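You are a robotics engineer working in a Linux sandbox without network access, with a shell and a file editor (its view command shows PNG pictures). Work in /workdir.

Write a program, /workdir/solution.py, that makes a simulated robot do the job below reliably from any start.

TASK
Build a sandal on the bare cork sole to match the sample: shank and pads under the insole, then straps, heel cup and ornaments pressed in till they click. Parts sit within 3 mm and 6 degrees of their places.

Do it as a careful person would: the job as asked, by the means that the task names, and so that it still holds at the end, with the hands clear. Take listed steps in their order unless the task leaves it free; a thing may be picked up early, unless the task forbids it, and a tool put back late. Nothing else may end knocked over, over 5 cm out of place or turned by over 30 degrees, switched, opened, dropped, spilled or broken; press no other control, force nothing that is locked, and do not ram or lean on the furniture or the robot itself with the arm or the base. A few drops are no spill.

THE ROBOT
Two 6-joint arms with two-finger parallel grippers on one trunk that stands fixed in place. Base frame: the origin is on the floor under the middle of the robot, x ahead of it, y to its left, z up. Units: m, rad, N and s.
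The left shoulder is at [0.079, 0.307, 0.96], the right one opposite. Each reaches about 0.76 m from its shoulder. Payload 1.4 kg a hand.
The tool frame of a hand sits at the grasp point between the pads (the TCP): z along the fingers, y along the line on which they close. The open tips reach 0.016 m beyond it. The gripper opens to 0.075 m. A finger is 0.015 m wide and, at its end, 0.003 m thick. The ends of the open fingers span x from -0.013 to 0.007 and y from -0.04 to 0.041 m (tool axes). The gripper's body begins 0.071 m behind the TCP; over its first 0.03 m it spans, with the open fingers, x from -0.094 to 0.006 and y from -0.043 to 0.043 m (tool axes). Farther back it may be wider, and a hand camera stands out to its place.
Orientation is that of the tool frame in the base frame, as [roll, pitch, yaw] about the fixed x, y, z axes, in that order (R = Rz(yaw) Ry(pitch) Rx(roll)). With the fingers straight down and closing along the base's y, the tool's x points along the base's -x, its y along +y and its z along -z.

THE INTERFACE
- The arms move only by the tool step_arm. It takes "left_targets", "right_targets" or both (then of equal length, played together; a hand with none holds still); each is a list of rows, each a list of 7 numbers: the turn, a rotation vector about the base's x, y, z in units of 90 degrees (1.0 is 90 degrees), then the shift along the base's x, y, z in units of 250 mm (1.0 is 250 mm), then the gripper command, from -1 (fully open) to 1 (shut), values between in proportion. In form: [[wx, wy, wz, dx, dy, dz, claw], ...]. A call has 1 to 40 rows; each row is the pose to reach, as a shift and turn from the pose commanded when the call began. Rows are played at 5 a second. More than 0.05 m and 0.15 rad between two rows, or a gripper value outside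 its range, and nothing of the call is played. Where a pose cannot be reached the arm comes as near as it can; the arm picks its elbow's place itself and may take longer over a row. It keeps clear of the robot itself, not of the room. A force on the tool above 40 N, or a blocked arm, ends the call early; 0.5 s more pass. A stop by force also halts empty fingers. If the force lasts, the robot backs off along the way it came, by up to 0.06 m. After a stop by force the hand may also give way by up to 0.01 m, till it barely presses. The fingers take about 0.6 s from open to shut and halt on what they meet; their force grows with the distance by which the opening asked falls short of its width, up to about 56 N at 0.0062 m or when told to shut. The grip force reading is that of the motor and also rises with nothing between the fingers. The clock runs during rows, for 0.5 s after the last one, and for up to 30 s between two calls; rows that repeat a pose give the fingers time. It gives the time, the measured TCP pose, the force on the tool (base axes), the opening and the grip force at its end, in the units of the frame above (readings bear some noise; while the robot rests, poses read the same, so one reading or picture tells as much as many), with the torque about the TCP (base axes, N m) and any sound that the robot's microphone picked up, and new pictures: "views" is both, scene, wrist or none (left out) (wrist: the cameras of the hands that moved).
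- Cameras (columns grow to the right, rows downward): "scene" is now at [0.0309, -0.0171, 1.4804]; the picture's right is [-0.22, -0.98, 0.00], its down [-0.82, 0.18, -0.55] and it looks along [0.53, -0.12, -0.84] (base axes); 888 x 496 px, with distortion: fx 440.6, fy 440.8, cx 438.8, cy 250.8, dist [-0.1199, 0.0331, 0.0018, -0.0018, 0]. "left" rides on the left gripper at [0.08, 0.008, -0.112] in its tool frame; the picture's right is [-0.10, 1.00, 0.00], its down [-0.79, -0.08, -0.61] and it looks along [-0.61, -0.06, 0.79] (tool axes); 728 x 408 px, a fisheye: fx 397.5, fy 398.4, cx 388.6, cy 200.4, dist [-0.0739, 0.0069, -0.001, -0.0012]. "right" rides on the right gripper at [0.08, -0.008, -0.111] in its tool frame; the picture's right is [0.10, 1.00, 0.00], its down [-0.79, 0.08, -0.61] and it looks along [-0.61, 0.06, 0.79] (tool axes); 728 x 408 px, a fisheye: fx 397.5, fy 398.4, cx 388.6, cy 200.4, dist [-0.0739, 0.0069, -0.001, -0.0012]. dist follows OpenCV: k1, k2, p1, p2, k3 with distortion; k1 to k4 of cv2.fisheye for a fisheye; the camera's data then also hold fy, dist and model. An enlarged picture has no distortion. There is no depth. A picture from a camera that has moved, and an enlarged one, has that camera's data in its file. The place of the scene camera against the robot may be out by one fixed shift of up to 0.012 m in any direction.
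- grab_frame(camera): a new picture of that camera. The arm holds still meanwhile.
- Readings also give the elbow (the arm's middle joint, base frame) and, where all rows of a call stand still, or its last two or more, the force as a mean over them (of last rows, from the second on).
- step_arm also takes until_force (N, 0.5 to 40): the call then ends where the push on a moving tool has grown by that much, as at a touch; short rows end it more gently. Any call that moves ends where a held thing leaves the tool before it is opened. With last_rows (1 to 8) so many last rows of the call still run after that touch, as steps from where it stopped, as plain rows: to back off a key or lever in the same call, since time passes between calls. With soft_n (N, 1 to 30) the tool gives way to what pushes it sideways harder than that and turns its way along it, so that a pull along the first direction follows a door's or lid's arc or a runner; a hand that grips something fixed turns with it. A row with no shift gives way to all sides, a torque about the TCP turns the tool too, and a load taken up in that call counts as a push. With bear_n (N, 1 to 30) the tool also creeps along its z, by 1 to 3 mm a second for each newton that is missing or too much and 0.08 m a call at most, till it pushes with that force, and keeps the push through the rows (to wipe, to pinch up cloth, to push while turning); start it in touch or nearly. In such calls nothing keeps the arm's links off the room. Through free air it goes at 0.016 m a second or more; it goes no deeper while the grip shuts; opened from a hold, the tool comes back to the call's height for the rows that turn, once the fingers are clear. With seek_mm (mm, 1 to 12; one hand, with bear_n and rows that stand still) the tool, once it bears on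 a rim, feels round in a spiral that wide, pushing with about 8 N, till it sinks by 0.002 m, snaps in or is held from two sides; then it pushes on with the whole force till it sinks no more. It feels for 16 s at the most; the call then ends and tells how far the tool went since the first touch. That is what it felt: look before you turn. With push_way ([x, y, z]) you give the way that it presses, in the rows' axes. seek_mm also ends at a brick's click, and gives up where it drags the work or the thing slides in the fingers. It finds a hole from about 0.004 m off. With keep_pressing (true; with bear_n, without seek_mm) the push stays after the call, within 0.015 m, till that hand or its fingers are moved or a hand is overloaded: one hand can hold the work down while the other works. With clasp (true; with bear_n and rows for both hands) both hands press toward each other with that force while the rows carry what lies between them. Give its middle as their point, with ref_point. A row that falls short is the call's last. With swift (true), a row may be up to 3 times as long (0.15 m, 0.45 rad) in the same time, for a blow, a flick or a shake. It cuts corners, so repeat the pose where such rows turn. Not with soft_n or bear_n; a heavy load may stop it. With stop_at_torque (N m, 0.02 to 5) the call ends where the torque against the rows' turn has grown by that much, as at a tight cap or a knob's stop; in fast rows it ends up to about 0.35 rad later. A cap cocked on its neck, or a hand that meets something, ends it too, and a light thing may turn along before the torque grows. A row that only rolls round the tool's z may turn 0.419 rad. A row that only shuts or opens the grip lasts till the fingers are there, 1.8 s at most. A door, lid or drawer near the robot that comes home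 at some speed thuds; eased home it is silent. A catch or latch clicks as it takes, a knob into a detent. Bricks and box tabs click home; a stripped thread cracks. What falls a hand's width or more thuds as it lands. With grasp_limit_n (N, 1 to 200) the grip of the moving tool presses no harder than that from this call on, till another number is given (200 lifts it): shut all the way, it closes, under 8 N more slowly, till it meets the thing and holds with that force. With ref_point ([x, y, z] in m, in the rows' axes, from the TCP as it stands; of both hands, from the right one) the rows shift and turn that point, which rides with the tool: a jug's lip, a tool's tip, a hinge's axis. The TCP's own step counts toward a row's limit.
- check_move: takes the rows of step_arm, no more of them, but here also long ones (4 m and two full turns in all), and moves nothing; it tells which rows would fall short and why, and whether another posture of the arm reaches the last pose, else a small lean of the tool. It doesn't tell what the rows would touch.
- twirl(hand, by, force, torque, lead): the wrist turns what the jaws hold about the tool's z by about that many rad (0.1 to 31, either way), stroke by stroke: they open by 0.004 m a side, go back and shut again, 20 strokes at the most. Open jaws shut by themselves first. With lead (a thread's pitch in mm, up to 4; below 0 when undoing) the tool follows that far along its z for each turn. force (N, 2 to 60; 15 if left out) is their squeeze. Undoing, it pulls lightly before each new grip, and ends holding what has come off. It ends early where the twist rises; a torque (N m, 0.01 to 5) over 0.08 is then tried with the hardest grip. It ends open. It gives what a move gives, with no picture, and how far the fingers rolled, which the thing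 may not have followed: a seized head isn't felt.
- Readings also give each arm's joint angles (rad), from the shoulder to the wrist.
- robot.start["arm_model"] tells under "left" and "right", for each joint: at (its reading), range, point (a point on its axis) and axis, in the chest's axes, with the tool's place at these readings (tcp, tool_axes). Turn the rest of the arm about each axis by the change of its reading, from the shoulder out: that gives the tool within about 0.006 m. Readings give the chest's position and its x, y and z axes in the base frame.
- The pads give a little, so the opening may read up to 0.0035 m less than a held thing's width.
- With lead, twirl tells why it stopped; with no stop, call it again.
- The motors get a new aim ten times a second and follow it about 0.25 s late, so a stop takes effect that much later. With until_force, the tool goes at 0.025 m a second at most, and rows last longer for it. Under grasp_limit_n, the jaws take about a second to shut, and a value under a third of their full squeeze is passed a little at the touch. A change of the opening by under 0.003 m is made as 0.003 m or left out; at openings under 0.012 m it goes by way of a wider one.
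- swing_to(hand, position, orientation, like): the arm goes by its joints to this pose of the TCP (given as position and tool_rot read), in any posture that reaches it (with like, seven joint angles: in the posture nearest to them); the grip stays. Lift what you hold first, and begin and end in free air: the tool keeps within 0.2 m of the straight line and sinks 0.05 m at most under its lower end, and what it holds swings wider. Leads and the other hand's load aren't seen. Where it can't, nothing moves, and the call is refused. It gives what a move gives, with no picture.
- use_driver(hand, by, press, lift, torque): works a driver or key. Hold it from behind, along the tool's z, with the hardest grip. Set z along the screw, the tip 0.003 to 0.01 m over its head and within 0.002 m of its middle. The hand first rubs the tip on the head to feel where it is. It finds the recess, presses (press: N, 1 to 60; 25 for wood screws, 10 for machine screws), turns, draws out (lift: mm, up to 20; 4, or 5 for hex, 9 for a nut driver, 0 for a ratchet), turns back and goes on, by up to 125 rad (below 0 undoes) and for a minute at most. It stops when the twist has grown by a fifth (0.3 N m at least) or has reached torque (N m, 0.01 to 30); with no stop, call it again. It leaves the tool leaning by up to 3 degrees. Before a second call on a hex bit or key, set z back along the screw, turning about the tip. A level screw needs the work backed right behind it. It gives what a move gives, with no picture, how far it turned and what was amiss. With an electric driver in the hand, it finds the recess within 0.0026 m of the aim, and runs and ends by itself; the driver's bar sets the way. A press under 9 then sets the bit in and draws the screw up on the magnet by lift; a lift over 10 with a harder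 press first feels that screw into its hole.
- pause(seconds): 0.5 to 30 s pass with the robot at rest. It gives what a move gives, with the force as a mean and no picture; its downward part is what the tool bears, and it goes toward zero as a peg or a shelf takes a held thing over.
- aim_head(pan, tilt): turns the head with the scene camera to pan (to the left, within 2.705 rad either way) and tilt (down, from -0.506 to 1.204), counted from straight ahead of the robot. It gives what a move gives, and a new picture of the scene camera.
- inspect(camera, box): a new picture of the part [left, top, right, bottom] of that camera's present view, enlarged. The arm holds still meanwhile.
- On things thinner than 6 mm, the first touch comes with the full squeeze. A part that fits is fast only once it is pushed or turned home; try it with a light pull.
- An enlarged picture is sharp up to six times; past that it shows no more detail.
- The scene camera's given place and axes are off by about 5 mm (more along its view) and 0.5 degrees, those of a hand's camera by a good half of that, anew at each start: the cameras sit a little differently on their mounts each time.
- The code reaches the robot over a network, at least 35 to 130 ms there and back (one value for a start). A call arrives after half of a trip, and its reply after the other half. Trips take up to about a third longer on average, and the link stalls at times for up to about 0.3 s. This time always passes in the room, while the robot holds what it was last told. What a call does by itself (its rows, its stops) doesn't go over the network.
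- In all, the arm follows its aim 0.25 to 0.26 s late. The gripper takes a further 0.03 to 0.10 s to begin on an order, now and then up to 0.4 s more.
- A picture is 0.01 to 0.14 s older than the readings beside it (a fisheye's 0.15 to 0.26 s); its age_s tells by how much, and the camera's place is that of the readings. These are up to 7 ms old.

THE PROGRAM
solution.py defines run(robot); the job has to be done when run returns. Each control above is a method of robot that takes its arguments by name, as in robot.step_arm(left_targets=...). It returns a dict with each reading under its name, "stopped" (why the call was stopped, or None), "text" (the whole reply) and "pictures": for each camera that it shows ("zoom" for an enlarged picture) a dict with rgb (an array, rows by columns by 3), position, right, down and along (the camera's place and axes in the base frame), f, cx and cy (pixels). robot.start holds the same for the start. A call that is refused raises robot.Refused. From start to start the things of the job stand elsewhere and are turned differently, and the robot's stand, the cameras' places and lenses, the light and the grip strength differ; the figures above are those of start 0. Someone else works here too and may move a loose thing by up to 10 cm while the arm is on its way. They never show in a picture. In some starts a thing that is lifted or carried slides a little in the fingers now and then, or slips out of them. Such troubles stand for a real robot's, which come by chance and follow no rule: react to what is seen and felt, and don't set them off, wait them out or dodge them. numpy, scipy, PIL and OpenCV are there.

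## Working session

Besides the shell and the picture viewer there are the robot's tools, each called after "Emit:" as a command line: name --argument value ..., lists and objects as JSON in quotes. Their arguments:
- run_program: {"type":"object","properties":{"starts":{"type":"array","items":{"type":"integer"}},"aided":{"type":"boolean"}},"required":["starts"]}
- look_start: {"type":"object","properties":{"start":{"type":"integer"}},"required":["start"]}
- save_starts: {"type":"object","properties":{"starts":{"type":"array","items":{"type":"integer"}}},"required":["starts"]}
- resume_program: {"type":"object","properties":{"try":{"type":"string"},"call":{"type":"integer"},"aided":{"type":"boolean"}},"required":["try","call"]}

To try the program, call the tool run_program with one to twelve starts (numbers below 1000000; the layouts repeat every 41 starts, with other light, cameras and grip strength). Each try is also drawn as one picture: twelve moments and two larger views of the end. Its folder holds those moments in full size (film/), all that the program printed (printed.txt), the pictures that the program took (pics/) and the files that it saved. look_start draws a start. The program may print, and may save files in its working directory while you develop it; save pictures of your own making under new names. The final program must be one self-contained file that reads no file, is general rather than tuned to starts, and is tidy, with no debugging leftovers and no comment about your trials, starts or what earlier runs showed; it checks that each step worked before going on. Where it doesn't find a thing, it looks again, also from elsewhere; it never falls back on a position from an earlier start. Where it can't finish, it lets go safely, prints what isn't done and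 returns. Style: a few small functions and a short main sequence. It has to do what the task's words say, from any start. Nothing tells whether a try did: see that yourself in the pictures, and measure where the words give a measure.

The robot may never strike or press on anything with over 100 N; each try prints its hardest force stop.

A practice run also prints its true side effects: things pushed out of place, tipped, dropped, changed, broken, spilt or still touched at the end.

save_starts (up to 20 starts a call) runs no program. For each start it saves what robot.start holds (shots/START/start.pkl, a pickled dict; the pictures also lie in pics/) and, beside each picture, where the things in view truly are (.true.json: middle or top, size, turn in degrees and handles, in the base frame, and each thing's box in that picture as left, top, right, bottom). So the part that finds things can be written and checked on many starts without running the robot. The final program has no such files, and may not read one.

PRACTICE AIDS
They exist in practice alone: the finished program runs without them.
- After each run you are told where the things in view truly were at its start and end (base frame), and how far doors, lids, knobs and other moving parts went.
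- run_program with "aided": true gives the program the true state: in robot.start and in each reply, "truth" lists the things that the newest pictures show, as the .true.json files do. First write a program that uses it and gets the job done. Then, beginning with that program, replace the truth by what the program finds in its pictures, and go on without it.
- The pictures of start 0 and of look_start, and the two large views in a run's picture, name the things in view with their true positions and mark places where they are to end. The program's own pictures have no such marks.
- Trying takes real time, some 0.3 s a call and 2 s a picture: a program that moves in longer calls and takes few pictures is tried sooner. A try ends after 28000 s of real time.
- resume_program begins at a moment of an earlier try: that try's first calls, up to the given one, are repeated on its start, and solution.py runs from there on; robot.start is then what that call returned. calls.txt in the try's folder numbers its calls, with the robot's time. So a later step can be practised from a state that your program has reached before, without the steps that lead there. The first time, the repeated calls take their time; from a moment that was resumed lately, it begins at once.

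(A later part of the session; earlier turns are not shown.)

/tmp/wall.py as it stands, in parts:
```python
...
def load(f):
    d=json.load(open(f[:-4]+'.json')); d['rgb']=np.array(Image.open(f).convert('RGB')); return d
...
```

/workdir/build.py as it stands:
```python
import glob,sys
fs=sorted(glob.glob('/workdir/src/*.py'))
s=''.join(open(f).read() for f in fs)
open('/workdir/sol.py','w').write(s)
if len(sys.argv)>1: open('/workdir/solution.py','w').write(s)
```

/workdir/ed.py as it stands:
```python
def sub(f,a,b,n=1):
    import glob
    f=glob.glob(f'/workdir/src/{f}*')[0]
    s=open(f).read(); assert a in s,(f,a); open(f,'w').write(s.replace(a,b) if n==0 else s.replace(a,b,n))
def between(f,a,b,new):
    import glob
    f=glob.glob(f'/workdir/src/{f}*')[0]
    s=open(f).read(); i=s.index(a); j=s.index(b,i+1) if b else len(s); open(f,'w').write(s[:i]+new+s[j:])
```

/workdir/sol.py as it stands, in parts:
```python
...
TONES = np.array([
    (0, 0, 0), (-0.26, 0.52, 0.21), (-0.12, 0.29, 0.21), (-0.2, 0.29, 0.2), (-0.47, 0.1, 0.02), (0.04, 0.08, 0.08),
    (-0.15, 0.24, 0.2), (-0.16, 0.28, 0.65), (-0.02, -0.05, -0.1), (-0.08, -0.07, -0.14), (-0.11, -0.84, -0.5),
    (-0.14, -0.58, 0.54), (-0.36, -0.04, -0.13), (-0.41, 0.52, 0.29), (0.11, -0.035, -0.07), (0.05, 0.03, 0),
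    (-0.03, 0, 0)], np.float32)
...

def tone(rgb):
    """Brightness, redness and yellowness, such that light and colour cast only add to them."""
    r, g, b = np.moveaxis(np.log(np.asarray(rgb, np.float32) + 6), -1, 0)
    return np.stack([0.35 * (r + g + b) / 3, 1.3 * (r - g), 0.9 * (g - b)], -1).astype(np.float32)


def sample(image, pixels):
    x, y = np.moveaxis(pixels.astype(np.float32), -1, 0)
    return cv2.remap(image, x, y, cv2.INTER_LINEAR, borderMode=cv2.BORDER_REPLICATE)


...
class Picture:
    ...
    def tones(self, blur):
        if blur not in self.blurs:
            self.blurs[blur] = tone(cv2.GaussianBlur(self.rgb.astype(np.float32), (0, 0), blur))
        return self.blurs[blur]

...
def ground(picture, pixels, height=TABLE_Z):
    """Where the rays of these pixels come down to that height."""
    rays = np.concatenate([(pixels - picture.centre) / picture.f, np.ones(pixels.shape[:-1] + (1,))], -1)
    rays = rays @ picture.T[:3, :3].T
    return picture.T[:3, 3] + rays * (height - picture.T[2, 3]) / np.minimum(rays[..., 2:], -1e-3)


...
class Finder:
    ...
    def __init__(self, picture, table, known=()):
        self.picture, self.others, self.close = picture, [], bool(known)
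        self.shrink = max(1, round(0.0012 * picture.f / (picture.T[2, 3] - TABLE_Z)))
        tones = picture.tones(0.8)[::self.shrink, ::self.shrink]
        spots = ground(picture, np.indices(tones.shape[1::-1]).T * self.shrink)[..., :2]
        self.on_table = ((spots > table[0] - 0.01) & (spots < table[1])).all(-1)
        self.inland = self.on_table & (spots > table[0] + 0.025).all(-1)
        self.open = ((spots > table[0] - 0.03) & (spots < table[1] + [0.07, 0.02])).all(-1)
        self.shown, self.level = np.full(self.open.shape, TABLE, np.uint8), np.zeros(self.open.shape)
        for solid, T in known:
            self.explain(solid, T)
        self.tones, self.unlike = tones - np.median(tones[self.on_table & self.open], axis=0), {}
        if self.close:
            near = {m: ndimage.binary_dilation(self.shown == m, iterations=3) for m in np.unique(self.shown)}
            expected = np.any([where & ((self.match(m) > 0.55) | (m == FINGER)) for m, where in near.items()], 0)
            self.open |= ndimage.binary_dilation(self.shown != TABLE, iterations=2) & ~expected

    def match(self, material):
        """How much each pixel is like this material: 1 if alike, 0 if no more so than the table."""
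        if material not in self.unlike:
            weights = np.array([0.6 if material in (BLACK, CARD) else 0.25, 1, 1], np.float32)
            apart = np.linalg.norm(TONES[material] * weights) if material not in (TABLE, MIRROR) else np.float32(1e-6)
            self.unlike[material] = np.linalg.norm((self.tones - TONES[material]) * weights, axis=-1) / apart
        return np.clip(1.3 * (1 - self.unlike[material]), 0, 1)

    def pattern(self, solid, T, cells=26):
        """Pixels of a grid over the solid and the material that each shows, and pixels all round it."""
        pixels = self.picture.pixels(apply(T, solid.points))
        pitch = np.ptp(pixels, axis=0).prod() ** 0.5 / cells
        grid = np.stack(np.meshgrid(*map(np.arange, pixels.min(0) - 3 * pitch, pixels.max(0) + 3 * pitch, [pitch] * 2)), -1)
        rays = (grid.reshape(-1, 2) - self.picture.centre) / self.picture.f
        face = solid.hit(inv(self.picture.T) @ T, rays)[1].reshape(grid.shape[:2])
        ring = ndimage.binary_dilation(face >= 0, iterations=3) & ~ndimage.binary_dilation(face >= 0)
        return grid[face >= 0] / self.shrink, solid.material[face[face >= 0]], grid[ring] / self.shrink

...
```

```bash
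cd /workdir; sed -n '/^class Solid/,$p' src/10_geom.py; grep -n "class Rig" -A45 src/50_arm.py; grep -n "def look" -A16 src/50_arm.py
```

```text
class Solid:
    """Flat faces with their colours, and the edges where they meet."""

    def __init__(self, faces):
        self.faces = faces
        self.material = np.array([m for m, _ in faces])
        self.normal = unit(np.array([area_vector(loops[0]) for _, loops in faces]))
        self.anchor = np.array([loops[0].mean(0) for _, loops in faces]) * MM
        loops = [(f, loop) for f, (_, ls) in enumerate(faces) for loop in ls]
        ends = np.concatenate([np.stack([loop, np.roll(loop, -1, 0)], 1) for _, loop in loops])
        owner = np.concatenate([np.full(len(loop), f) for f, loop in loops])
        ids = np.unique(ends.reshape(-1, 3).round(4) + 0.0, axis=0, return_inverse=True)[1].reshape(-1, 2)
        _, self.first, edge = np.unique(np.sort(ids, 1), axis=0, return_index=True, return_inverse=True)
        self.ends = ends[self.first] * MM
        self.sides = np.stack([owner[self.first]] * 2, 1)
        self.sides[edge.ravel(), 1] = owner
        self.rims = sparse.csr_matrix((np.ones(len(owner), np.float32), (owner, edge.ravel())))
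        a, b = self.sides.T
        self.sharp = (a == b) | (self.material[a] != self.material[b]) | ((self.normal[a] * self.normal[b]).sum(1) < 0.8)
        self.points = np.unique(self.ends.reshape(-1, 3), axis=0)
        self.low, self.high = self.points.min(0), self.points.max(0)
        self.middle = (self.low + self.high) / 2
        self.radius = np.linalg.norm(self.points - self.middle, axis=1).max()

    def skin(self):
        """Points on the surface, about a millimetre apart, and their materials."""
        points, materials = [], []
        for (material, loops), n in zip(self.faces, self.normal):
            u = unit(loops[0][1] - loops[0][0])
            axes = np.stack([u, np.cross(n, u)])
            plane = [(loop - loops[0][0]) @ axes.T for loop in loops]
            low, size = plane[0].min(0), np.ptp(plane[0], axis=0) + 1e-6
            cells = np.ceil(size).astype(int)
            mask = cv2.fillPoly(np.zeros(cells[::-1] + 1, np.uint8),
                                [np.rint((p - low) / size * cells).astype(np.int32) for p in plane], 1)
            points.append((np.argwhere(mask)[:, ::-1] * size / cells + low) @ axes + loops[0][0])
            materials.append(np.full(len(points[-1]), material))
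        points = np.concatenate(points)
        keep = np.unique(np.rint(points / 0.9).astype(int) @ [1, 1000, 1000000], return_index=True)[1]
        return points[keep] * MM, np.concatenate(materials)[keep]

    def hit(self, T, rays):
        """Depth and face met by each ray (x, y at depth 1) of a camera in whose frame this lies at T."""
        depth, face = np.full(len(rays), np.inf), np.full(len(rays), -1)
        ends = apply(T, self.ends)
        if ends[..., 2].max() < 0.02:
            return depth, face
        ends = (ends[..., :2] / np.maximum(ends[..., 2:], 0.005)).astype(np.float32)
        near = np.flatnonzero(((rays >= ends.min((0, 1))) & (rays <= ends.max((0, 1)))).all(1))
        (x0, y0), (x1, y1) = ends.transpose(1, 2, 0)[..., None]
        x, y = rays[near].T.astype(np.float32)
        crossed = ((y0 > y) != (y1 > y)) & (((x1 - x0) * (y - y0) > (y1 - y0) * (x - x0)) == (y1 > y0))
        normal, anchor = self.normal @ T[:3, :3].T, apply(T, self.anchor)
        offset = (normal * anchor).sum(1)
        front = np.flatnonzero((offset < 0) & (anchor[:, 2] > 0.03))
        f, r = np.nonzero((self.rims[front] @ crossed.astype(np.float32)).astype(np.int8) & 1)
        f, r = front[f], near[r]
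        z = np.abs(offset[f] / ((normal[f, :2] * rays[r]).sum(1) + normal[f, 2] + 1e-12))
        order = np.argsort(-z)
        depth[r[order]], face[r[order]] = z[order], f[order]
        return depth, face
72:class Rig:
73-    """The robot's controls. Keeps the latest readings, and the sounds of parts that snap in or pop out."""
74-
75-    def __init__(self, robot):
76-        self.robot, self.readings, self.clicks = robot, dict(robot.start), []
77-
78-    def __call__(self, control, **arguments):
79-        try:
80-            reply = getattr(self.robot, control)(**arguments)
81-        except self.robot.Refused as refusal:
82-            raise Trouble(f"the robot refused: {refusal}") from refusal
83-        self.readings.update(reply)
84-        self.clicks += [CLICKS[sound] for sound in reply.get("heard", "").split(", ") if sound in CLICKS]
85-        return reply
86-
87-    def clicked(self, since):
88-        """Whether the last that was heard, after so many clicks, was a part snapping home."""
89-        return self.clicks[since:][-1:] == [1]
90-
91-
92-class Hand(Arm):
93-    """Moves one arm. Its joints truly stand at their readings plus offsets, which its camera finds."""
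94-
95-    def __init__(self, rig, side):
96-        super().__init__(side)
97-        self.rig, self.nominal, self.opening = rig, Arm(side), OPEN
98-        self.aim, self.lags = self.joints, LAGS
99-        self.held = self.grasp = self.hold = self.origin = None
100-        self.tried, self.failed = [], []
101-        self.lens = rig.readings["pictures"][side]
102-        self.mount = inv(self.read_pose) @ Picture(self.lens).T
103-
104-    def adjust(self, offsets):
105-        """Takes on these offsets; in a middling posture they turn the tool without shifting it."""
106-        self.offsets = offsets
107-        self.base = self.nominal.base + (self.nominal.forward(MIDWAY) - self.nominal.forward(MIDWAY + offsets))[:3, 3]
108-
109-    def reading(self, name):
110-        return self.rig.readings[f"{self.side}_{name}"]
111-
112-    @property
113-    def width(self):
114-        return self.reading("width") / MM
115-
116-    @property
117-    def read_pose(self):
199:    def look(self, points):
200-        """An enlarged picture that takes in these points, as far as they lie in the clear part of the view."""
201-        eye = self.tool @ self.mount
202-        pixels = np.clip(raw_pixels(self.lens, apply(inv(eye), points)), (120, 15), (660, 300))
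203-        low, high = pixels.min(0) - 14, pixels.max(0) + 14
204-        side = np.clip((high - low).max(), 130, 400)
205-        corner = np.clip((low + high - side) / 2, 0, np.array(self.lens["rgb"].shape[1::-1]) - side)
206-        box = np.r_[corner, corner + side].astype(int).tolist()
207-        return Picture(self.rig("inspect", camera=self.side, box=box)["pictures"]["zoom"], eye)
```

```bash
cd /workdir; cp -r src bak/src_093; grep -n "tone(\|\.tones\|\.unlike\|\.level\b" src/* | cut -c1-170; grep -n "^TONES" -B3 -A6 src/*.py | cut -c1-170; cat > /tmp/e.py <<'EOF'
import sys; sys.path.insert(0,'/workdir')
from ed import *
between('30', 'def tone(rgb):', 'def sample(', '''def tone(rgb, blur):
    """Brightness, redness and yellowness of a blurred picture, such that light and colour cast only add to them."""
    image = rgb.astype(np.float32)
    cv2.GaussianBlur(image, (0, 0), blur, image)
    for row in image:
        r, g, b = np.log(row + 6).T
        row[:] = np.c_[0.35 * (r + g + b) / 3, 1.3 * (r - g), 0.9 * (g - b)]
    return image


''')
sub('30', "tone(cv2.GaussianBlur(self.rgb.astype(np.float32), (0, 0), blur))", "tone(self.rgb, blur)")
EOF
```

```text
src/30_vision.py:5:def tone(rgb):
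src/30_vision.py:45:            self.blurs[blur] = tone(cv2.GaussianBlur(self.rgb.astype(np.float32), (0, 0), blur))
src/30_vision.py:57:        return sample(self.tones(blur), pixels)
src/40_find.py:137:        tones = picture.tones(0.8)[::self.shrink, ::self.shrink]
src/40_find.py:142:        self.shown, self.level = np.full(self.open.shape, TABLE, np.uint8), np.zeros(self.open.shape)
src/40_find.py:145:        self.tones, self.unlike = tones - np.median(tones[self.on_table & self.open], axis=0), {}
src/40_find.py:153:        if material not in self.unlike:
src/40_find.py:156:            self.unlike[material] = np.linalg.norm((self.tones - TONES[material]) * weights, axis=-1) / apart
src/40_find.py:157:        return np.clip(1.3 * (1 - self.unlike[material]), 0, 1)
src/40_find.py:171:        level = self.level[tuple(slice(max(0, i - 6), i + 7) for i in peak)].max() * self.close
src/40_find.py:260:        self.shown[where], self.level[where] = materials[order], (points[order, 2] - TABLE_Z) * (materials[order] != FINGER)
src/10_geom.py-86-
src/10_geom.py-87-(TABLE, LEATHER, CORK, PIT, BLACK, BEIGE, WOOD, GOLD, SILVER, STEEL, BLUE, GREEN, FINGER, SHADE, CARD, THREAD,
src/10_geom.py-88- MIRROR) = range(17)
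src/10_geom.py:89:TONES = np.array([
src/10_geom.py-90-    (0, 0, 0), (-0.26, 0.52, 0.21), (-0.12, 0.29, 0.21), (-0.2, 0.29, 0.2), (-0.47, 0.1, 0.02), (0.04, 0.08, 0.08),
src/10_geom.py-91-    (-0.15, 0.24, 0.2), (-0.16, 0.28, 0.65), (-0.02, -0.05, -0.1), (-0.08, -0.07, -0.14), (-0.11, -0.84, -0.5),
src/10_geom.py-92-    (-0.14, -0.58, 0.54), (-0.36, -0.04, -0.13), (-0.41, 0.52, 0.29), (0.11, -0.035, -0.07), (0.05, 0.03, 0),
src/10_geom.py-93-    (-0.03, 0, 0)], np.float32)
src/10_geom.py-94-
src/10_geom.py-95-
```

```bash
cd /workdir; cat > /tmp/e.py <<'EOF'
import sys; sys.path.insert(0,'/workdir')
from ed import *
between('30', 'def tone(rgb):', 'def sample(', '''def tone(rgb, blur):
    """Brightness, redness and yellowness of a blurred picture, such that light and colour cast only add to them."""
    image = np.array(rgb, np.float32, order="C")
    cv2.GaussianBlur(image, (0, 0), blur, image)
    for strip in np.array_split(image, 16):
        r, g, b = np.moveaxis(np.log(strip + 6), -1, 0)
        strip[:] = np.stack([0.35 * (r + g + b) / 3, 1.3 * (r - g), 0.9 * (g - b)], -1)
    return image


''')
sub('30', "tone(cv2.GaussianBlur(self.rgb.astype(np.float32), (0, 0), blur))", "tone(self.rgb, blur)")
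sub('40', '''        spots = ground(picture, np.indices(tones.shape[1::-1]).T * self.shrink)[..., :2]
''', '''        pixels = np.indices(tones.shape[1::-1], np.int16).T * self.shrink
        spots = np.array([ground(picture, row)[:, :2].astype(np.float32) for row in pixels])
''')
sub('40', "self.tones, self.unlike = tones - np.median(tones[self.on_table & self.open], axis=0), {}",
          "self.tones, self.usual = tones, np.median(tones[self.on_table & self.open], axis=0)")
between('40', "        if material not in self.unlike:", "    def pattern(", '''        weights = np.array([0.6 if material in (BLACK, CARD) else 0.25, 1, 1], np.float32)
        apart = np.linalg.norm(TONES[material] * weights) if material not in (TABLE, MIRROR) else np.float32(1e-6)
        unlike = sum(((self.tones[..., k] - self.usual[k] - TONES[material, k]) * weights[k]) ** 2 for k in range(3))
        return np.clip(1.3 * (1 - np.sqrt(unlike) / apart), 0, 1)

''')
EOF
python3 /tmp/e.py; python3 build.py; sed -i 's/,len(F.unlike))/)/' dev/tmem.py; python3 dev/tmem.py 093_start274 b > /tmp/m274.txt 2>&1 & python3 dev/tmem.py 093_start280 b > /tmp/m280.txt 2>&1; wait; cat /tmp/m274.txt; tail -1 /tmp/m280.txt; python3 -c "
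import pickle,numpy as np
for s in (274,280):
    a,b=[pickle.load(open(f'/tmp/found_093_start{s}{k}.pkl','rb')) for k in 'ab']
    print(list(a)==list(b), max(np.abs(a[n]-b[n]).max() for n in a))"
```

```text
np,cv2 rss 43 peak 43
scipy rss 92 peak 92
import rss 109 peak 109
shots (498, 888, 3) rss 122 peak 122
view (1366, 2833, 3) rss 135 peak 135
table rss 184 peak 185
finder rss 224 peak 241
sole 0.96 rss 227 peak 258 [1.5, 0.8]
sample 0.76 rss 238 peak 314 [1.5, 0.8]
insole 0.97 rss 250 peak 314 [1.5, 0.8]
buckle 0.72 rss 257 peak 314 [1.5, 0.8]
shank 0.68 rss 257 peak 314 [1.5, 0.8]
heel pad 0.97 rss 257 peak 314 [1.5, 0.8]
forefoot pad 0.96 rss 257 peak 314 [1.5, 0.8]
stand 0.95 rss 259 peak 314 [1.5, 0.8]
sign 0.67 rss 259 peak 314 [1.5, 0.8]
heel cup 0.89 rss 259 peak 314 [1.5, 0.8]
toe strap 0.28 rss 259 peak 314 [1.5, 0.8]
wide strap 0.83 rss 259 peak 314 [1.5, 0.8]
instep strap 0.97 rss 259 peak 314 [1.5, 0.8]
toe strap 0.94 rss 259 peak 314 [1.5, 0.8]
large stud 0.94 rss 259 peak 314 [1.5, 0.8]
small stud 0.66 rss 259 peak 314 [1.5, 0.8]
15 rss 259 peak 314 20.3691565990448
14 rss 260 peak 315 23.727303504943848
True 0.0
True 0.0
```

Emit:
run_program --starts '[300,301,302,303,304,305,306,307,315,321]'

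```text
start 300: the program ran to its end; ended at 1233 s after 598 calls; force stops 0; side effects: none; picture: runs/094_start300/film.png
truly, at the start (base frame, m): cork sole middle [0.45, 0.01, 0.757], turned -180.0 degrees; shoe shank middle [0.412, 0.35, 0.755], turned 168.0 degrees; heel pad middle [0.517, 0.468, 0.744], turned 97.0 degrees; forefoot pad middle [0.382, 0.458, 0.744], turned 74.0 degrees; leather insole middle [0.292, 0.415, 0.756], turned -177.0 degrees; heel cup middle [0.449, -0.325, 0.763], turned -26.0 degrees; toe strap middle [0.244, -0.272, 0.749], turned -128.0 degrees; wide strap middle [0.308, -0.05, 0.757], turned -153.0 degrees; instep strap middle [0.346, -0.315, 0.753], turned -78.0 degrees; small dome stud middle [0.237, -0.201, 0.747], turned -56.0 degrees; sandal buckle middle [0.545, -0.224, 0.762], turned 176.0 degrees; large dome stud middle [0.307, -0.169, 0.747], turned -120.0 degrees; ornament stand middle [0.508, -0.222, 0.749], turned -94.0 degrees; shank block middle [0.412, 0.35, 0.746], turned -102.0 degrees; sample sign middle [0.59, -0.105, 0.765], turned -90.0 degrees; insole rest middle [0.292, 0.416, 0.747], turned -87.0 degrees
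truly, at the end (base frame, m): cork sole middle [0.449, 0.009, 0.757], turned 180.0 degrees; shoe shank middle [0.451, 0.026, 0.768], turned 0.0 degrees; heel pad middle [0.449, 0.1, 0.766], turned 45.0 degrees; forefoot pad middle [0.449, -0.045, 0.766], turned 0.0 degrees; leather insole middle [0.448, 0.009, 0.773], turned 180.0 degrees; heel cup middle [0.45, 0.109, 0.793], turned 180.0 degrees; toe strap middle [0.446, -0.065, 0.782], turned -180.0 degrees; wide strap middle [0.45, -0.021, 0.791], turned 0.0 degrees; instep strap middle [0.451, 0.031, 0.802], turned 0.0 degrees; small dome stud middle [0.446, -0.065, 0.802], turned -146.0 degrees; sandal buckle middle [0.45, -0.021, 0.818], turned 180.0 degrees; large dome stud middle [0.451, 0.031, 0.842], turned -60.0 degrees; insole rest middle [0.292, 0.416, 0.747], turned -87.0 degrees; vacuum flask middle [0.35, -0.67, 1.086], turned 0.0 degrees; shank block middle [0.412, 0.35, 0.746], turned -102.0 degrees
wide strap: something is in the way of the fingers
wide strap: something is in the way of the fingers
heel cup: the fingers missed the heel cup

start 301: the program ran to its end; ended at 1106 s after 601 calls; force stops 0; side effects: none; picture: runs/094_start301/film.png
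truly, at the start (base frame, m): cork sole middle [0.384, 0.025, 0.757], turned 178.0 degrees; shoe shank middle [0.407, 0.232, 0.755], turned 160.0 degrees; heel pad middle [0.513, 0.374, 0.744], turned 117.0 degrees; forefoot pad middle [0.433, 0.357, 0.744], turned 49.0 degrees; leather insole middle [0.283, 0.297, 0.756], turned -179.0 degrees; heel cup middle [0.368, -0.199, 0.763], turned 23.0 degrees; toe strap middle [0.264, -0.159, 0.749], turned -50.0 degrees; wide strap middle [0.367, -0.347, 0.757], turned 73.0 degrees; instep strap middle [0.275, -0.325, 0.753], turned 2.0 degrees; small dome stud middle [0.281, -0.078, 0.747], turned -65.0 degrees; sandal buckle middle [0.536, -0.352, 0.762], turned 163.0 degrees; large dome stud middle [0.278, -0.396, 0.747], turned -177.0 degrees; shank block middle [0.407, 0.232, 0.746], turned -110.0 degrees; insole rest middle [0.283, 0.298, 0.747], turned -89.0 degrees; finished sandal middle [0.548, 0.008, 0.795], turned 180.0 degrees; sample sign middle [0.59, -0.205, 0.765], turned -90.0 degrees
truly, at the end (base frame, m): cork sole middle [0.38, 0.026, 0.757], turned -180.0 degrees; shoe shank middle [0.381, 0.043, 0.768], turned 0.0 degrees; heel pad middle [0.38, 0.116, 0.766], turned 59.0 degrees; forefoot pad middle [0.38, -0.027, 0.766], turned 0.0 degrees; leather insole middle [0.38, 0.026, 0.773], turned -180.0 degrees; heel cup middle [0.381, 0.126, 0.793], turned 180.0 degrees; toe strap middle [0.378, -0.048, 0.782], turned 0.0 degrees; wide strap middle [0.382, -0.004, 0.791], turned 0.0 degrees; instep strap middle [0.382, 0.048, 0.802], turned -180.0 degrees; small dome stud middle [0.378, -0.048, 0.802], turned 176.0 degrees; sandal buckle middle [0.382, -0.004, 0.818], turned 180.0 degrees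; large dome stud middle [0.382, 0.048, 0.842], turned 47.0 degrees; insole rest middle [0.283, 0.298, 0.747], turned -89.0 degrees; shank block middle [0.407, 0.232, 0.746], turned -110.0 degrees
heel pad: it slipped out of the fingers

start 302: the program ran to its end; ended at 1152 s after 589 calls; force stops 0; side effects: none; picture: runs/094_start302/film.png
truly, at the start (base frame, m): cork sole middle [0.385, 0.047, 0.757], turned 179.0 degrees; shoe shank middle [0.396, 0.308, 0.755], turned 178.0 degrees; heel pad middle [0.269, 0.178, 0.744], turned -95.0 degrees; forefoot pad middle [0.471, 0.331, 0.744], turned 139.0 degrees; leather insole middle [0.254, 0.401, 0.756], turned -169.0 degrees; heel cup middle [0.316, -0.193, 0.763], turned -11.0 degrees; toe strap middle [0.229, -0.386, 0.749], turned -170.0 degrees; wide strap middle [0.417, -0.133, 0.757], turned -178.0 degrees; instep strap middle [0.256, -0.074, 0.753], turned -44.0 degrees; small dome stud middle [0.232, -0.281, 0.747], turned -173.0 degrees; sandal buckle middle [0.477, -0.292, 0.762], turned 176.0 degrees; large dome stud middle [0.437, -0.359, 0.747], turned 164.0 degrees; ornament stand middle [0.44, -0.289, 0.749], turned -94.0 degrees; sample sign middle [0.54, -0.155, 0.765], turned -90.0 degrees; finished sandal middle [0.521, 0.049, 0.795], turned -176.0 degrees; shank block middle [0.396, 0.308, 0.746], turned -92.0 degrees
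truly, at the end (base frame, m): cork sole middle [0.384, 0.046, 0.757], turned 179.0 degrees; shoe shank middle [0.386, 0.063, 0.768], turned -1.0 degrees; heel pad middle [0.386, 0.136, 0.766], turned -105.0 degrees; forefoot pad middle [0.382, -0.008, 0.766], turned 179.0 degrees; leather insole middle [0.384, 0.046, 0.773], turned 179.0 degrees; heel cup middle [0.386, 0.145, 0.793], turned 179.0 degrees; toe strap middle [0.38, -0.028, 0.782], turned 179.0 degrees; wide strap middle [0.385, 0.016, 0.791], turned 179.0 degrees; instep strap middle [0.386, 0.068, 0.802], turned -1.0 degrees; small dome stud middle [0.38, -0.028, 0.802], turned 96.0 degrees; sandal buckle middle [0.385, 0.016, 0.818], turned 179.0 degrees; large dome stud middle [0.386, 0.068, 0.842], turned 39.0 degrees; insole rest middle [0.254, 0.403, 0.747], turned -79.0 degrees; vacuum flask middle [0.3, -0.72, 1.086], turned 0.0 degrees; shank block middle [0.396, 0.308, 0.746], turned -92.0 degrees

start 303: the program ran to its end; ended at 541 s after 252 calls; force stops 0; side effects: none; picture: runs/094_start303/film.png
truly, at the start (base frame, m): cork sole middle [0.35, 0.057, 0.757], turned 176.0 degrees; shoe shank middle [0.482, 0.245, 0.755], turned -163.0 degrees; heel pad middle [0.194, 0.158, 0.744], turned -179.0 degrees; forefoot pad middle [0.434, 0.426, 0.744], turned -85.0 degrees; leather insole middle [0.259, 0.328, 0.756], turned -171.0 degrees; heel cup middle [0.36, -0.152, 0.763], turned 23.0 degrees; toe strap middle [0.232, 0.035, 0.749], turned 139.0 degrees; wide strap middle [0.266, -0.393, 0.757], turned -81.0 degrees; instep strap middle [0.195, -0.344, 0.753], turned -84.0 degrees; small dome stud middle [0.496, -0.129, 0.747], turned -62.0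 degrees; sandal buckle middle [0.386, -0.236, 0.762], turned -175.0 degrees; large dome stud middle [0.357, -0.331, 0.747], turned -62.0 degrees; ornament stand middle [0.348, -0.239, 0.749], turned -85.0 degrees; insole rest middle [0.26, 0.329, 0.747], turned -81.0 degrees; shank block middle [0.482, 0.245, 0.746], turned -73.0 degrees; vacuum flask middle [0.3, -0.72, 1.086], turned 0.0 degrees
truly, at the end (base frame, m): cork sole middle [0.35, 0.058, 0.757], turned 176.0 degrees; shoe shank middle [0.353, 0.074, 0.768], turned 176.0 degrees; heel pad middle [0.356, 0.147, 0.766], turned -152.0 degrees; forefoot pad middle [0.345, 0.004, 0.766], turned 176.0 degrees; leather insole middle [0.24, 0.327, 0.754], turned -166.0 degrees; heel cup middle [0.36, -0.152, 0.763], turned 23.0 degrees; toe strap middle [0.232, 0.035, 0.749], turned 139.0 degrees; wide strap middle [0.266, -0.393, 0.757], turned -81.0 degrees; instep strap middle [0.195, -0.344, 0.753], turned -84.0 degrees; small dome stud middle [0.496, -0.129, 0.747], turned -62.0 degrees; sandal buckle middle [0.386, -0.236, 0.762], turned -175.0 degrees; large dome stud middle [0.357, -0.331, 0.747], turned -62.0 degrees; insole rest middle [0.26, 0.329, 0.747], turned -81.0 degrees; vacuum flask middle [0.3, -0.72, 1.086], turned 0.0 degrees; ornament stand middle [0.348, -0.239, 0.749], turned -85.0 degrees
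insole: it slipped out of the fingers
insole: no hand can get at the insole
insole: no hand can get at the insole
insole: no hand can get at the insole
insole: no hand can get at the insole
insole: no hand can get at the insole
insole: no hand can get at the insole
insole: no hand can get at the insole
insole: no hand can get at the insole
insole: no hand can get at the insole
insole: the robot refused: it found no way there; nothing moved
insole: no hand can get at the insole
insole: the robot refused: it found no way there; nothing moved
insole: no hand can get at the insole
Stopped: the insole could not be fitted. Not fitted: insole, toe strap, wide strap, instep strap, heel cup, small stud, buckle, large stud.

start 304: the program ran to its end; ended at 1694 s after 758 calls; force stops 0; side effects: none; picture: runs/094_start304/film.png
truly, at the start (base frame, m): cork sole middle [0.381, 0.194, 0.757], turned -176.0 degrees; shoe shank middle [0.369, 0.43, 0.755], turned -160.0 degrees; heel pad middle [0.179, 0.298, 0.744], turned -18.0 degrees; forefoot pad middle [0.543, 0.408, 0.744], turned 93.0 degrees; leather insole middle [0.263, 0.375, 0.756], turned 177.0 degrees; heel cup middle [0.519, -0.341, 0.763], turned 36.0 degrees; toe strap middle [0.287, -0.09, 0.749], turned 8.0 degrees; wide strap middle [0.309, -0.298, 0.757], turned 60.0 degrees; instep strap middle [0.201, -0.214, 0.753], turned 106.0 degrees; small dome stud middle [0.362, -0.114, 0.747], turned -101.0 degrees; sandal buckle middle [0.542, -0.224, 0.762], turned 180.0 degrees; large dome stud middle [0.373, 0.017, 0.747], turned -110.0 degrees; insole rest middle [0.263, 0.376, 0.747], turned -93.0 degrees; shank block middle [0.369, 0.43, 0.746], turned -70.0 degrees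; finished sandal middle [0.526, 0.093, 0.795], turned 179.0 degrees; sample sign middle [0.54, -0.105, 0.765], turned -90.0 degrees
truly, at the end (base frame, m): cork sole middle [0.381, 0.194, 0.757], turned -176.0 degrees; shoe shank middle [0.381, 0.212, 0.768], turned 3.0 degrees; heel pad middle [0.376, 0.284, 0.766], turned 71.0 degrees; leather insole middle [0.381, 0.194, 0.773], turned -176.0 degrees; heel cup middle [0.375, 0.294, 0.793], turned -177.0 degrees; toe strap middle [0.383, 0.12, 0.782], turned -176.0 degrees; wide strap middle [0.384, 0.164, 0.791], turned 4.0 degrees; instep strap middle [0.381, 0.216, 0.802], turned -176.0 degrees; small dome stud middle [0.383, 0.12, 0.802], turned -34.0 degrees; sandal buckle middle [0.384, 0.164, 0.818], turned 4.0 degrees; large dome stud middle [0.381, 0.216, 0.842], turned -136.0 degrees; vacuum flask middle [0.3, -0.67, 1.086], turned 0.0 degrees; insole rest middle [0.25, 0.378, 0.747], turned -90.0 degrees; shank block middle [0.389, 0.426, 0.746], turned -72.0 degrees; mug middle [0.26, -0.83, 1.007], turned 150.0 degrees
insole: it slipped out of the fingers
heel cup: the heel cup is not where it was
buckle: it slipped out of the fingers
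large stud: the hand does not get to the large stud
large stud: no hand can get at the large stud
large stud: no hand can get at the large stud
large stud: the arm is held up

start 305: the program ran to its end; ended at 1136 s after 574 calls; force stops 0; side effects: none; picture: runs/094_start305/film.png
truly, at the start (base frame, m): cork sole middle [0.372, 0.012, 0.757], turned 179.0 degrees; shoe shank middle [0.328, 0.264, 0.755], turned -163.0 degrees; heel pad middle [0.452, 0.263, 0.744], turned -66.0 degrees; forefoot pad middle [0.469, 0.341, 0.744], turned 95.0 degrees; leather insole middle [0.235, 0.177, 0.756], turned 179.0 degrees; heel cup middle [0.386, -0.223, 0.763], turned 81.0 degrees; toe strap middle [0.264, -0.084, 0.749], turned 147.0 degrees; wide strap middle [0.289, -0.206, 0.757], turned -53.0 degrees; instep strap middle [0.238, -0.377, 0.753], turned -105.0 degrees; small dome stud middle [0.427, -0.171, 0.747], turned 174.0 degrees; sandal buckle middle [0.51, -0.32, 0.762], turned 172.0 degrees; large dome stud middle [0.425, -0.369, 0.747], turned -108.0 degrees; insole rest middle [0.236, 0.178, 0.747], turned -91.0 degrees; shank block middle [0.328, 0.264, 0.746], turned -73.0 degrees; finished sandal middle [0.508, 0.066, 0.795], turned -175.0 degrees; sample sign middle [0.54, -0.205, 0.765], turned -90.0 degrees
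truly, at the end (base frame, m): cork sole middle [0.371, 0.013, 0.757], turned 180.0 degrees; shoe shank middle [0.372, 0.03, 0.768], turned 180.0 degrees; forefoot pad middle [0.37, -0.041, 0.766], turned 0.0 degrees; leather insole middle [0.371, 0.012, 0.773], turned 180.0 degrees; heel cup middle [0.372, 0.112, 0.793], turned 180.0 degrees; toe strap middle [0.368, -0.061, 0.782], turned 0.0 degrees; wide strap middle [0.372, -0.017, 0.791], turned 0.0 degrees; instep strap middle [0.373, 0.035, 0.802], turned 180.0 degrees; small dome stud middle [0.368, -0.061, 0.802], turned 126.0 degrees; sandal buckle middle [0.372, -0.017, 0.818], turned 180.0 degrees; large dome stud middle [0.373, 0.035, 0.842], turned -171.0 degrees; shank block middle [0.328, 0.265, 0.746], turned -73.0 degrees; insole rest middle [0.236, 0.178, 0.747], turned -91.0 degrees; vacuum flask middle [0.3, -0.77, 1.086], turned 0.0 degrees
wide strap: the wide strap is not where it was

start 306: the program ran to its end; ended at 1208 s after 618 calls; force stops 0; side effects: none; picture: runs/094_start306/film.png
truly, at the start (base frame, m): cork sole middle [0.398, 0.105, 0.757], turned 0.0 degrees; shoe shank middle [0.414, 0.352, 0.755], turned -153.0 degrees; heel pad middle [0.253, 0.241, 0.744], turned -35.0 degrees; forefoot pad middle [0.59, 0.414, 0.744], turned -117.0 degrees; leather insole middle [0.312, 0.418, 0.756], turned 176.0 degrees; heel cup middle [0.453, -0.118, 0.763], turned -99.0 degrees; toe strap middle [0.271, 0.127, 0.749], turned -67.0 degrees; wide strap middle [0.322, -0.106, 0.757], turned 60.0 degrees; instep strap middle [0.493, -0.361, 0.753], turned -140.0 degrees; small dome stud middle [0.279, 0.043, 0.747], turned 62.0 degrees; sandal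 buckle middle [0.462, -0.221, 0.762], turned 169.0 degrees; large dome stud middle [0.486, -0.015, 0.747], turned 125.0 degrees; shank block middle [0.414, 0.352, 0.746], turned -63.0 degrees; insole rest middle [0.312, 0.42, 0.747], turned -94.0 degrees; ornament stand middle [0.425, -0.213, 0.749], turned -101.0 degrees; finished sandal middle [0.523, 0.194, 0.795], turned -175.0 degrees
truly, at the end (base frame, m): cork sole middle [0.398, 0.105, 0.757], turned 0.0 degrees; shoe shank middle [0.396, 0.088, 0.768], turned 180.0 degrees; heel pad middle [0.397, 0.015, 0.766], turned -64.0 degrees; leather insole middle [0.398, 0.104, 0.773], turned 0.0 degrees; heel cup middle [0.397, 0.005, 0.793], turned 0.0 degrees; toe strap middle [0.4, 0.179, 0.782], turned 0.0 degrees; wide strap middle [0.396, 0.135, 0.791], turned -180.0 degrees; instep strap middle [0.396, 0.083, 0.802], turned 180.0 degrees; small dome stud middle [0.4, 0.179, 0.802], turned 169.0 degrees; sandal buckle middle [0.396, 0.135, 0.818], turned 0.0 degrees; large dome stud middle [0.396, 0.083, 0.842], turned 80.0 degrees; vacuum flask middle [0.35, -0.67, 1.086], turned 0.0 degrees; insole rest middle [0.312, 0.42, 0.747], turned -94.0 degrees; flask cup middle [0.35, -0.67, 1.192], turned 0.0 degrees; shank block middle [0.414, 0.352, 0.746], turned -63.0 degrees
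toe strap: the toe strap is not where it was
instep strap: it slipped out of the fingers

start 307: the program ran to its end; ended at 1270 s after 633 calls; force stops 0; side effects: none; picture: runs/094_start307/film.png
truly, at the start (base frame, m): cork sole middle [0.543, 0.009, 0.757], turned 174.0 degrees; shoe shank middle [0.556, 0.259, 0.755], turned -155.0 degrees; heel pad middle [0.616, 0.507, 0.744], turned -57.0 degrees; forefoot pad middle [0.394, 0.148, 0.744], turned 153.0 degrees; leather insole middle [0.387, 0.324, 0.756], turned -175.0 degrees; heel cup middle [0.457, -0.38, 0.763], turned -123.0 degrees; toe strap middle [0.397, -0.003, 0.749], turned 127.0 degrees; wide strap middle [0.407, -0.265, 0.757], turned -19.0 degrees; instep strap middle [0.62, -0.321, 0.753], turned -157.0 degrees; small dome stud middle [0.383, -0.166, 0.747], turned -109.0 degrees; sandal buckle middle [0.589, -0.201, 0.762], turned 179.0 degrees; large dome stud middle [0.44, 0.047, 0.747], turned 172.0 degrees; insole rest middle [0.387, 0.325, 0.747], turned -85.0 degrees; shank block middle [0.556, 0.259, 0.746], turned -65.0 degrees; ornament stand middle [0.552, -0.2, 0.749], turned -91.0 degrees; finished sandal middle [0.675, 0.058, 0.795], turned 179.0 degrees
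truly, at the end (base frame, m): cork sole middle [0.541, 0.01, 0.757], turned 174.0 degrees; heel pad middle [0.55, 0.099, 0.766], turned -75.0 degrees; forefoot pad middle [0.535, -0.044, 0.766], turned 175.0 degrees; leather insole middle [0.54, 0.009, 0.773], turned 175.0 degrees; heel cup middle [0.551, 0.109, 0.793], turned 174.0 degrees; toe strap middle [0.531, -0.064, 0.782], turned -5.0 degrees; wide strap middle [0.539, -0.02, 0.791], turned -6.0 degrees; instep strap middle [0.545, 0.032, 0.802], turned 174.0 degrees; small dome stud middle [0.531, -0.064, 0.802], turned -175.0 degrees; sandal buckle middle [0.539, -0.02, 0.818], turned 174.0 degrees; large dome stud middle [0.545, 0.032, 0.842], turned 167.0 degrees; insole rest middle [0.387, 0.325, 0.747], turned -85.0 degrees; vacuum flask middle [0.45, -0.72, 1.086], turned 0.0 degrees
shank: the shank cannot be lined up
forefoot pad: the forefoot pad is not where it was

start 315: the program ran to its end; ended at 1084 s after 563 calls; force stops 0; side effects: none; picture: runs/094_start315/film.png
truly, at the start (base frame, m): cork sole middle [0.425, 0.084, 0.757], turned -180.0 degrees; shoe shank middle [0.443, 0.339, 0.755], turned -163.0 degrees; heel pad middle [0.39, 0.452, 0.744], turned -158.0 degrees; forefoot pad middle [0.32, 0.107, 0.744], turned -142.0 degrees; leather insole middle [0.294, 0.335, 0.756], turned 176.0 degrees; heel cup middle [0.434, -0.113, 0.763], turned 138.0 degrees; toe strap middle [0.305, -0.027, 0.749], turned 15.0 degrees; wide strap middle [0.308, -0.135, 0.757], turned -36.0 degrees; instep strap middle [0.304, -0.271, 0.753], turned 71.0 degrees; small dome stud middle [0.368, -0.378, 0.747], turned -78.0 degrees; sandal buckle middle [0.525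, -0.256, 0.762], turned 177.0 degrees; large dome stud middle [0.482, -0.351, 0.747], turned -1.0 degrees; ornament stand middle [0.488, -0.254, 0.749], turned -93.0 degrees; insole rest middle [0.295, 0.336, 0.747], turned -94.0 degrees; sample sign middle [0.59, -0.155, 0.765], turned -90.0 degrees; finished sandal middle [0.56, 0.097, 0.795], turned 176.0 degrees
truly, at the end (base frame, m): cork sole middle [0.425, 0.084, 0.757], turned 180.0 degrees; shoe shank middle [0.426, 0.101, 0.768], turned 180.0 degrees; heel pad middle [0.425, 0.174, 0.766], turned 129.0 degrees; forefoot pad middle [0.424, 0.03, 0.766], turned 179.0 degrees; leather insole middle [0.425, 0.083, 0.773], turned -180.0 degrees; heel cup middle [0.426, 0.184, 0.793], turned 180.0 degrees; toe strap middle [0.422, 0.01, 0.782], turned 180.0 degrees; wide strap middle [0.426, 0.054, 0.791], turned 180.0 degrees; instep strap middle [0.427, 0.106, 0.802], turned -180.0 degrees; small dome stud middle [0.422, 0.01, 0.802], turned -126.0 degrees; sandal buckle middle [0.426, 0.054, 0.818], turned 179.0 degrees; large dome stud middle [0.427, 0.106, 0.842], turned -12.0 degrees; insole rest middle [0.295, 0.336, 0.747], turned -94.0 degrees; vacuum flask middle [0.35, -0.72, 1.086], turned 0.0 degrees; shank block middle [0.443, 0.339, 0.746], turned -73.0 degrees
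instep strap: the instep strap is not where it was

start 321: the program ran to its end; ended at 1112 s after 553 calls; force stops 0; side effects: none; picture: runs/094_start321/film.png
truly, at the start (base frame, m): cork sole middle [0.483, 0.017, 0.757], turned -177.0 degrees; shoe shank middle [0.47, 0.278, 0.755], turned -165.0 degrees; heel pad middle [0.47, 0.187, 0.744], turned 69.0 degrees; forefoot pad middle [0.298, 0.137, 0.744], turned 178.0 degrees; leather insole middle [0.361, 0.302, 0.756], turned -176.0 degrees; heel cup middle [0.41, -0.431, 0.763], turned -66.0 degrees; toe strap middle [0.353, -0.155, 0.749], turned 163.0 degrees; wide strap middle [0.365, -0.042, 0.757], turned 65.0 degrees; instep strap middle [0.391, -0.301, 0.753], turned 35.0 degrees; small dome stud middle [0.512, -0.156, 0.747], turned 128.0 degrees; sandal buckle middle [0.604, -0.341, 0.762], turned -156.0 degrees; large dome stud middle [0.297, -0.235, 0.747], turned -121.0 degrees; insole rest middle [0.362, 0.303, 0.747], turned -86.0 degrees; shank block middle [0.47, 0.278, 0.746], turned -75.0 degrees; finished sandal middle [0.622, 0.071, 0.795], turned -179.0 degrees; sample sign middle [0.64, -0.205, 0.765], turned -90.0 degrees
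truly, at the end (base frame, m): cork sole middle [0.483, 0.016, 0.757], turned -177.0 degrees; shoe shank middle [0.483, 0.033, 0.768], turned -177.0 degrees; heel pad middle [0.479, 0.106, 0.766], turned 133.0 degrees; forefoot pad middle [0.484, -0.038, 0.766], turned -178.0 degrees; leather insole middle [0.482, 0.016, 0.773], turned -177.0 degrees; heel cup middle [0.479, 0.116, 0.793], turned -177.0 degrees; toe strap middle [0.484, -0.058, 0.782], turned -177.0 degrees; wide strap middle [0.486, -0.014, 0.791], turned 3.0 degrees; instep strap middle [0.483, 0.038, 0.802], turned -177.0 degrees; small dome stud middle [0.484, -0.058, 0.802], turned 101.0 degrees; sandal buckle middle [0.486, -0.014, 0.818], turned -178.0 degrees; large dome stud middle [0.483, 0.038, 0.842], turned 168.0 degrees; insole rest middle [0.362, 0.303, 0.747], turned -86.0 degrees; vacuum flask middle [0.4, -0.77, 1.086], turned 0.0 degrees
forefoot pad: something is in the way of the fingers
```

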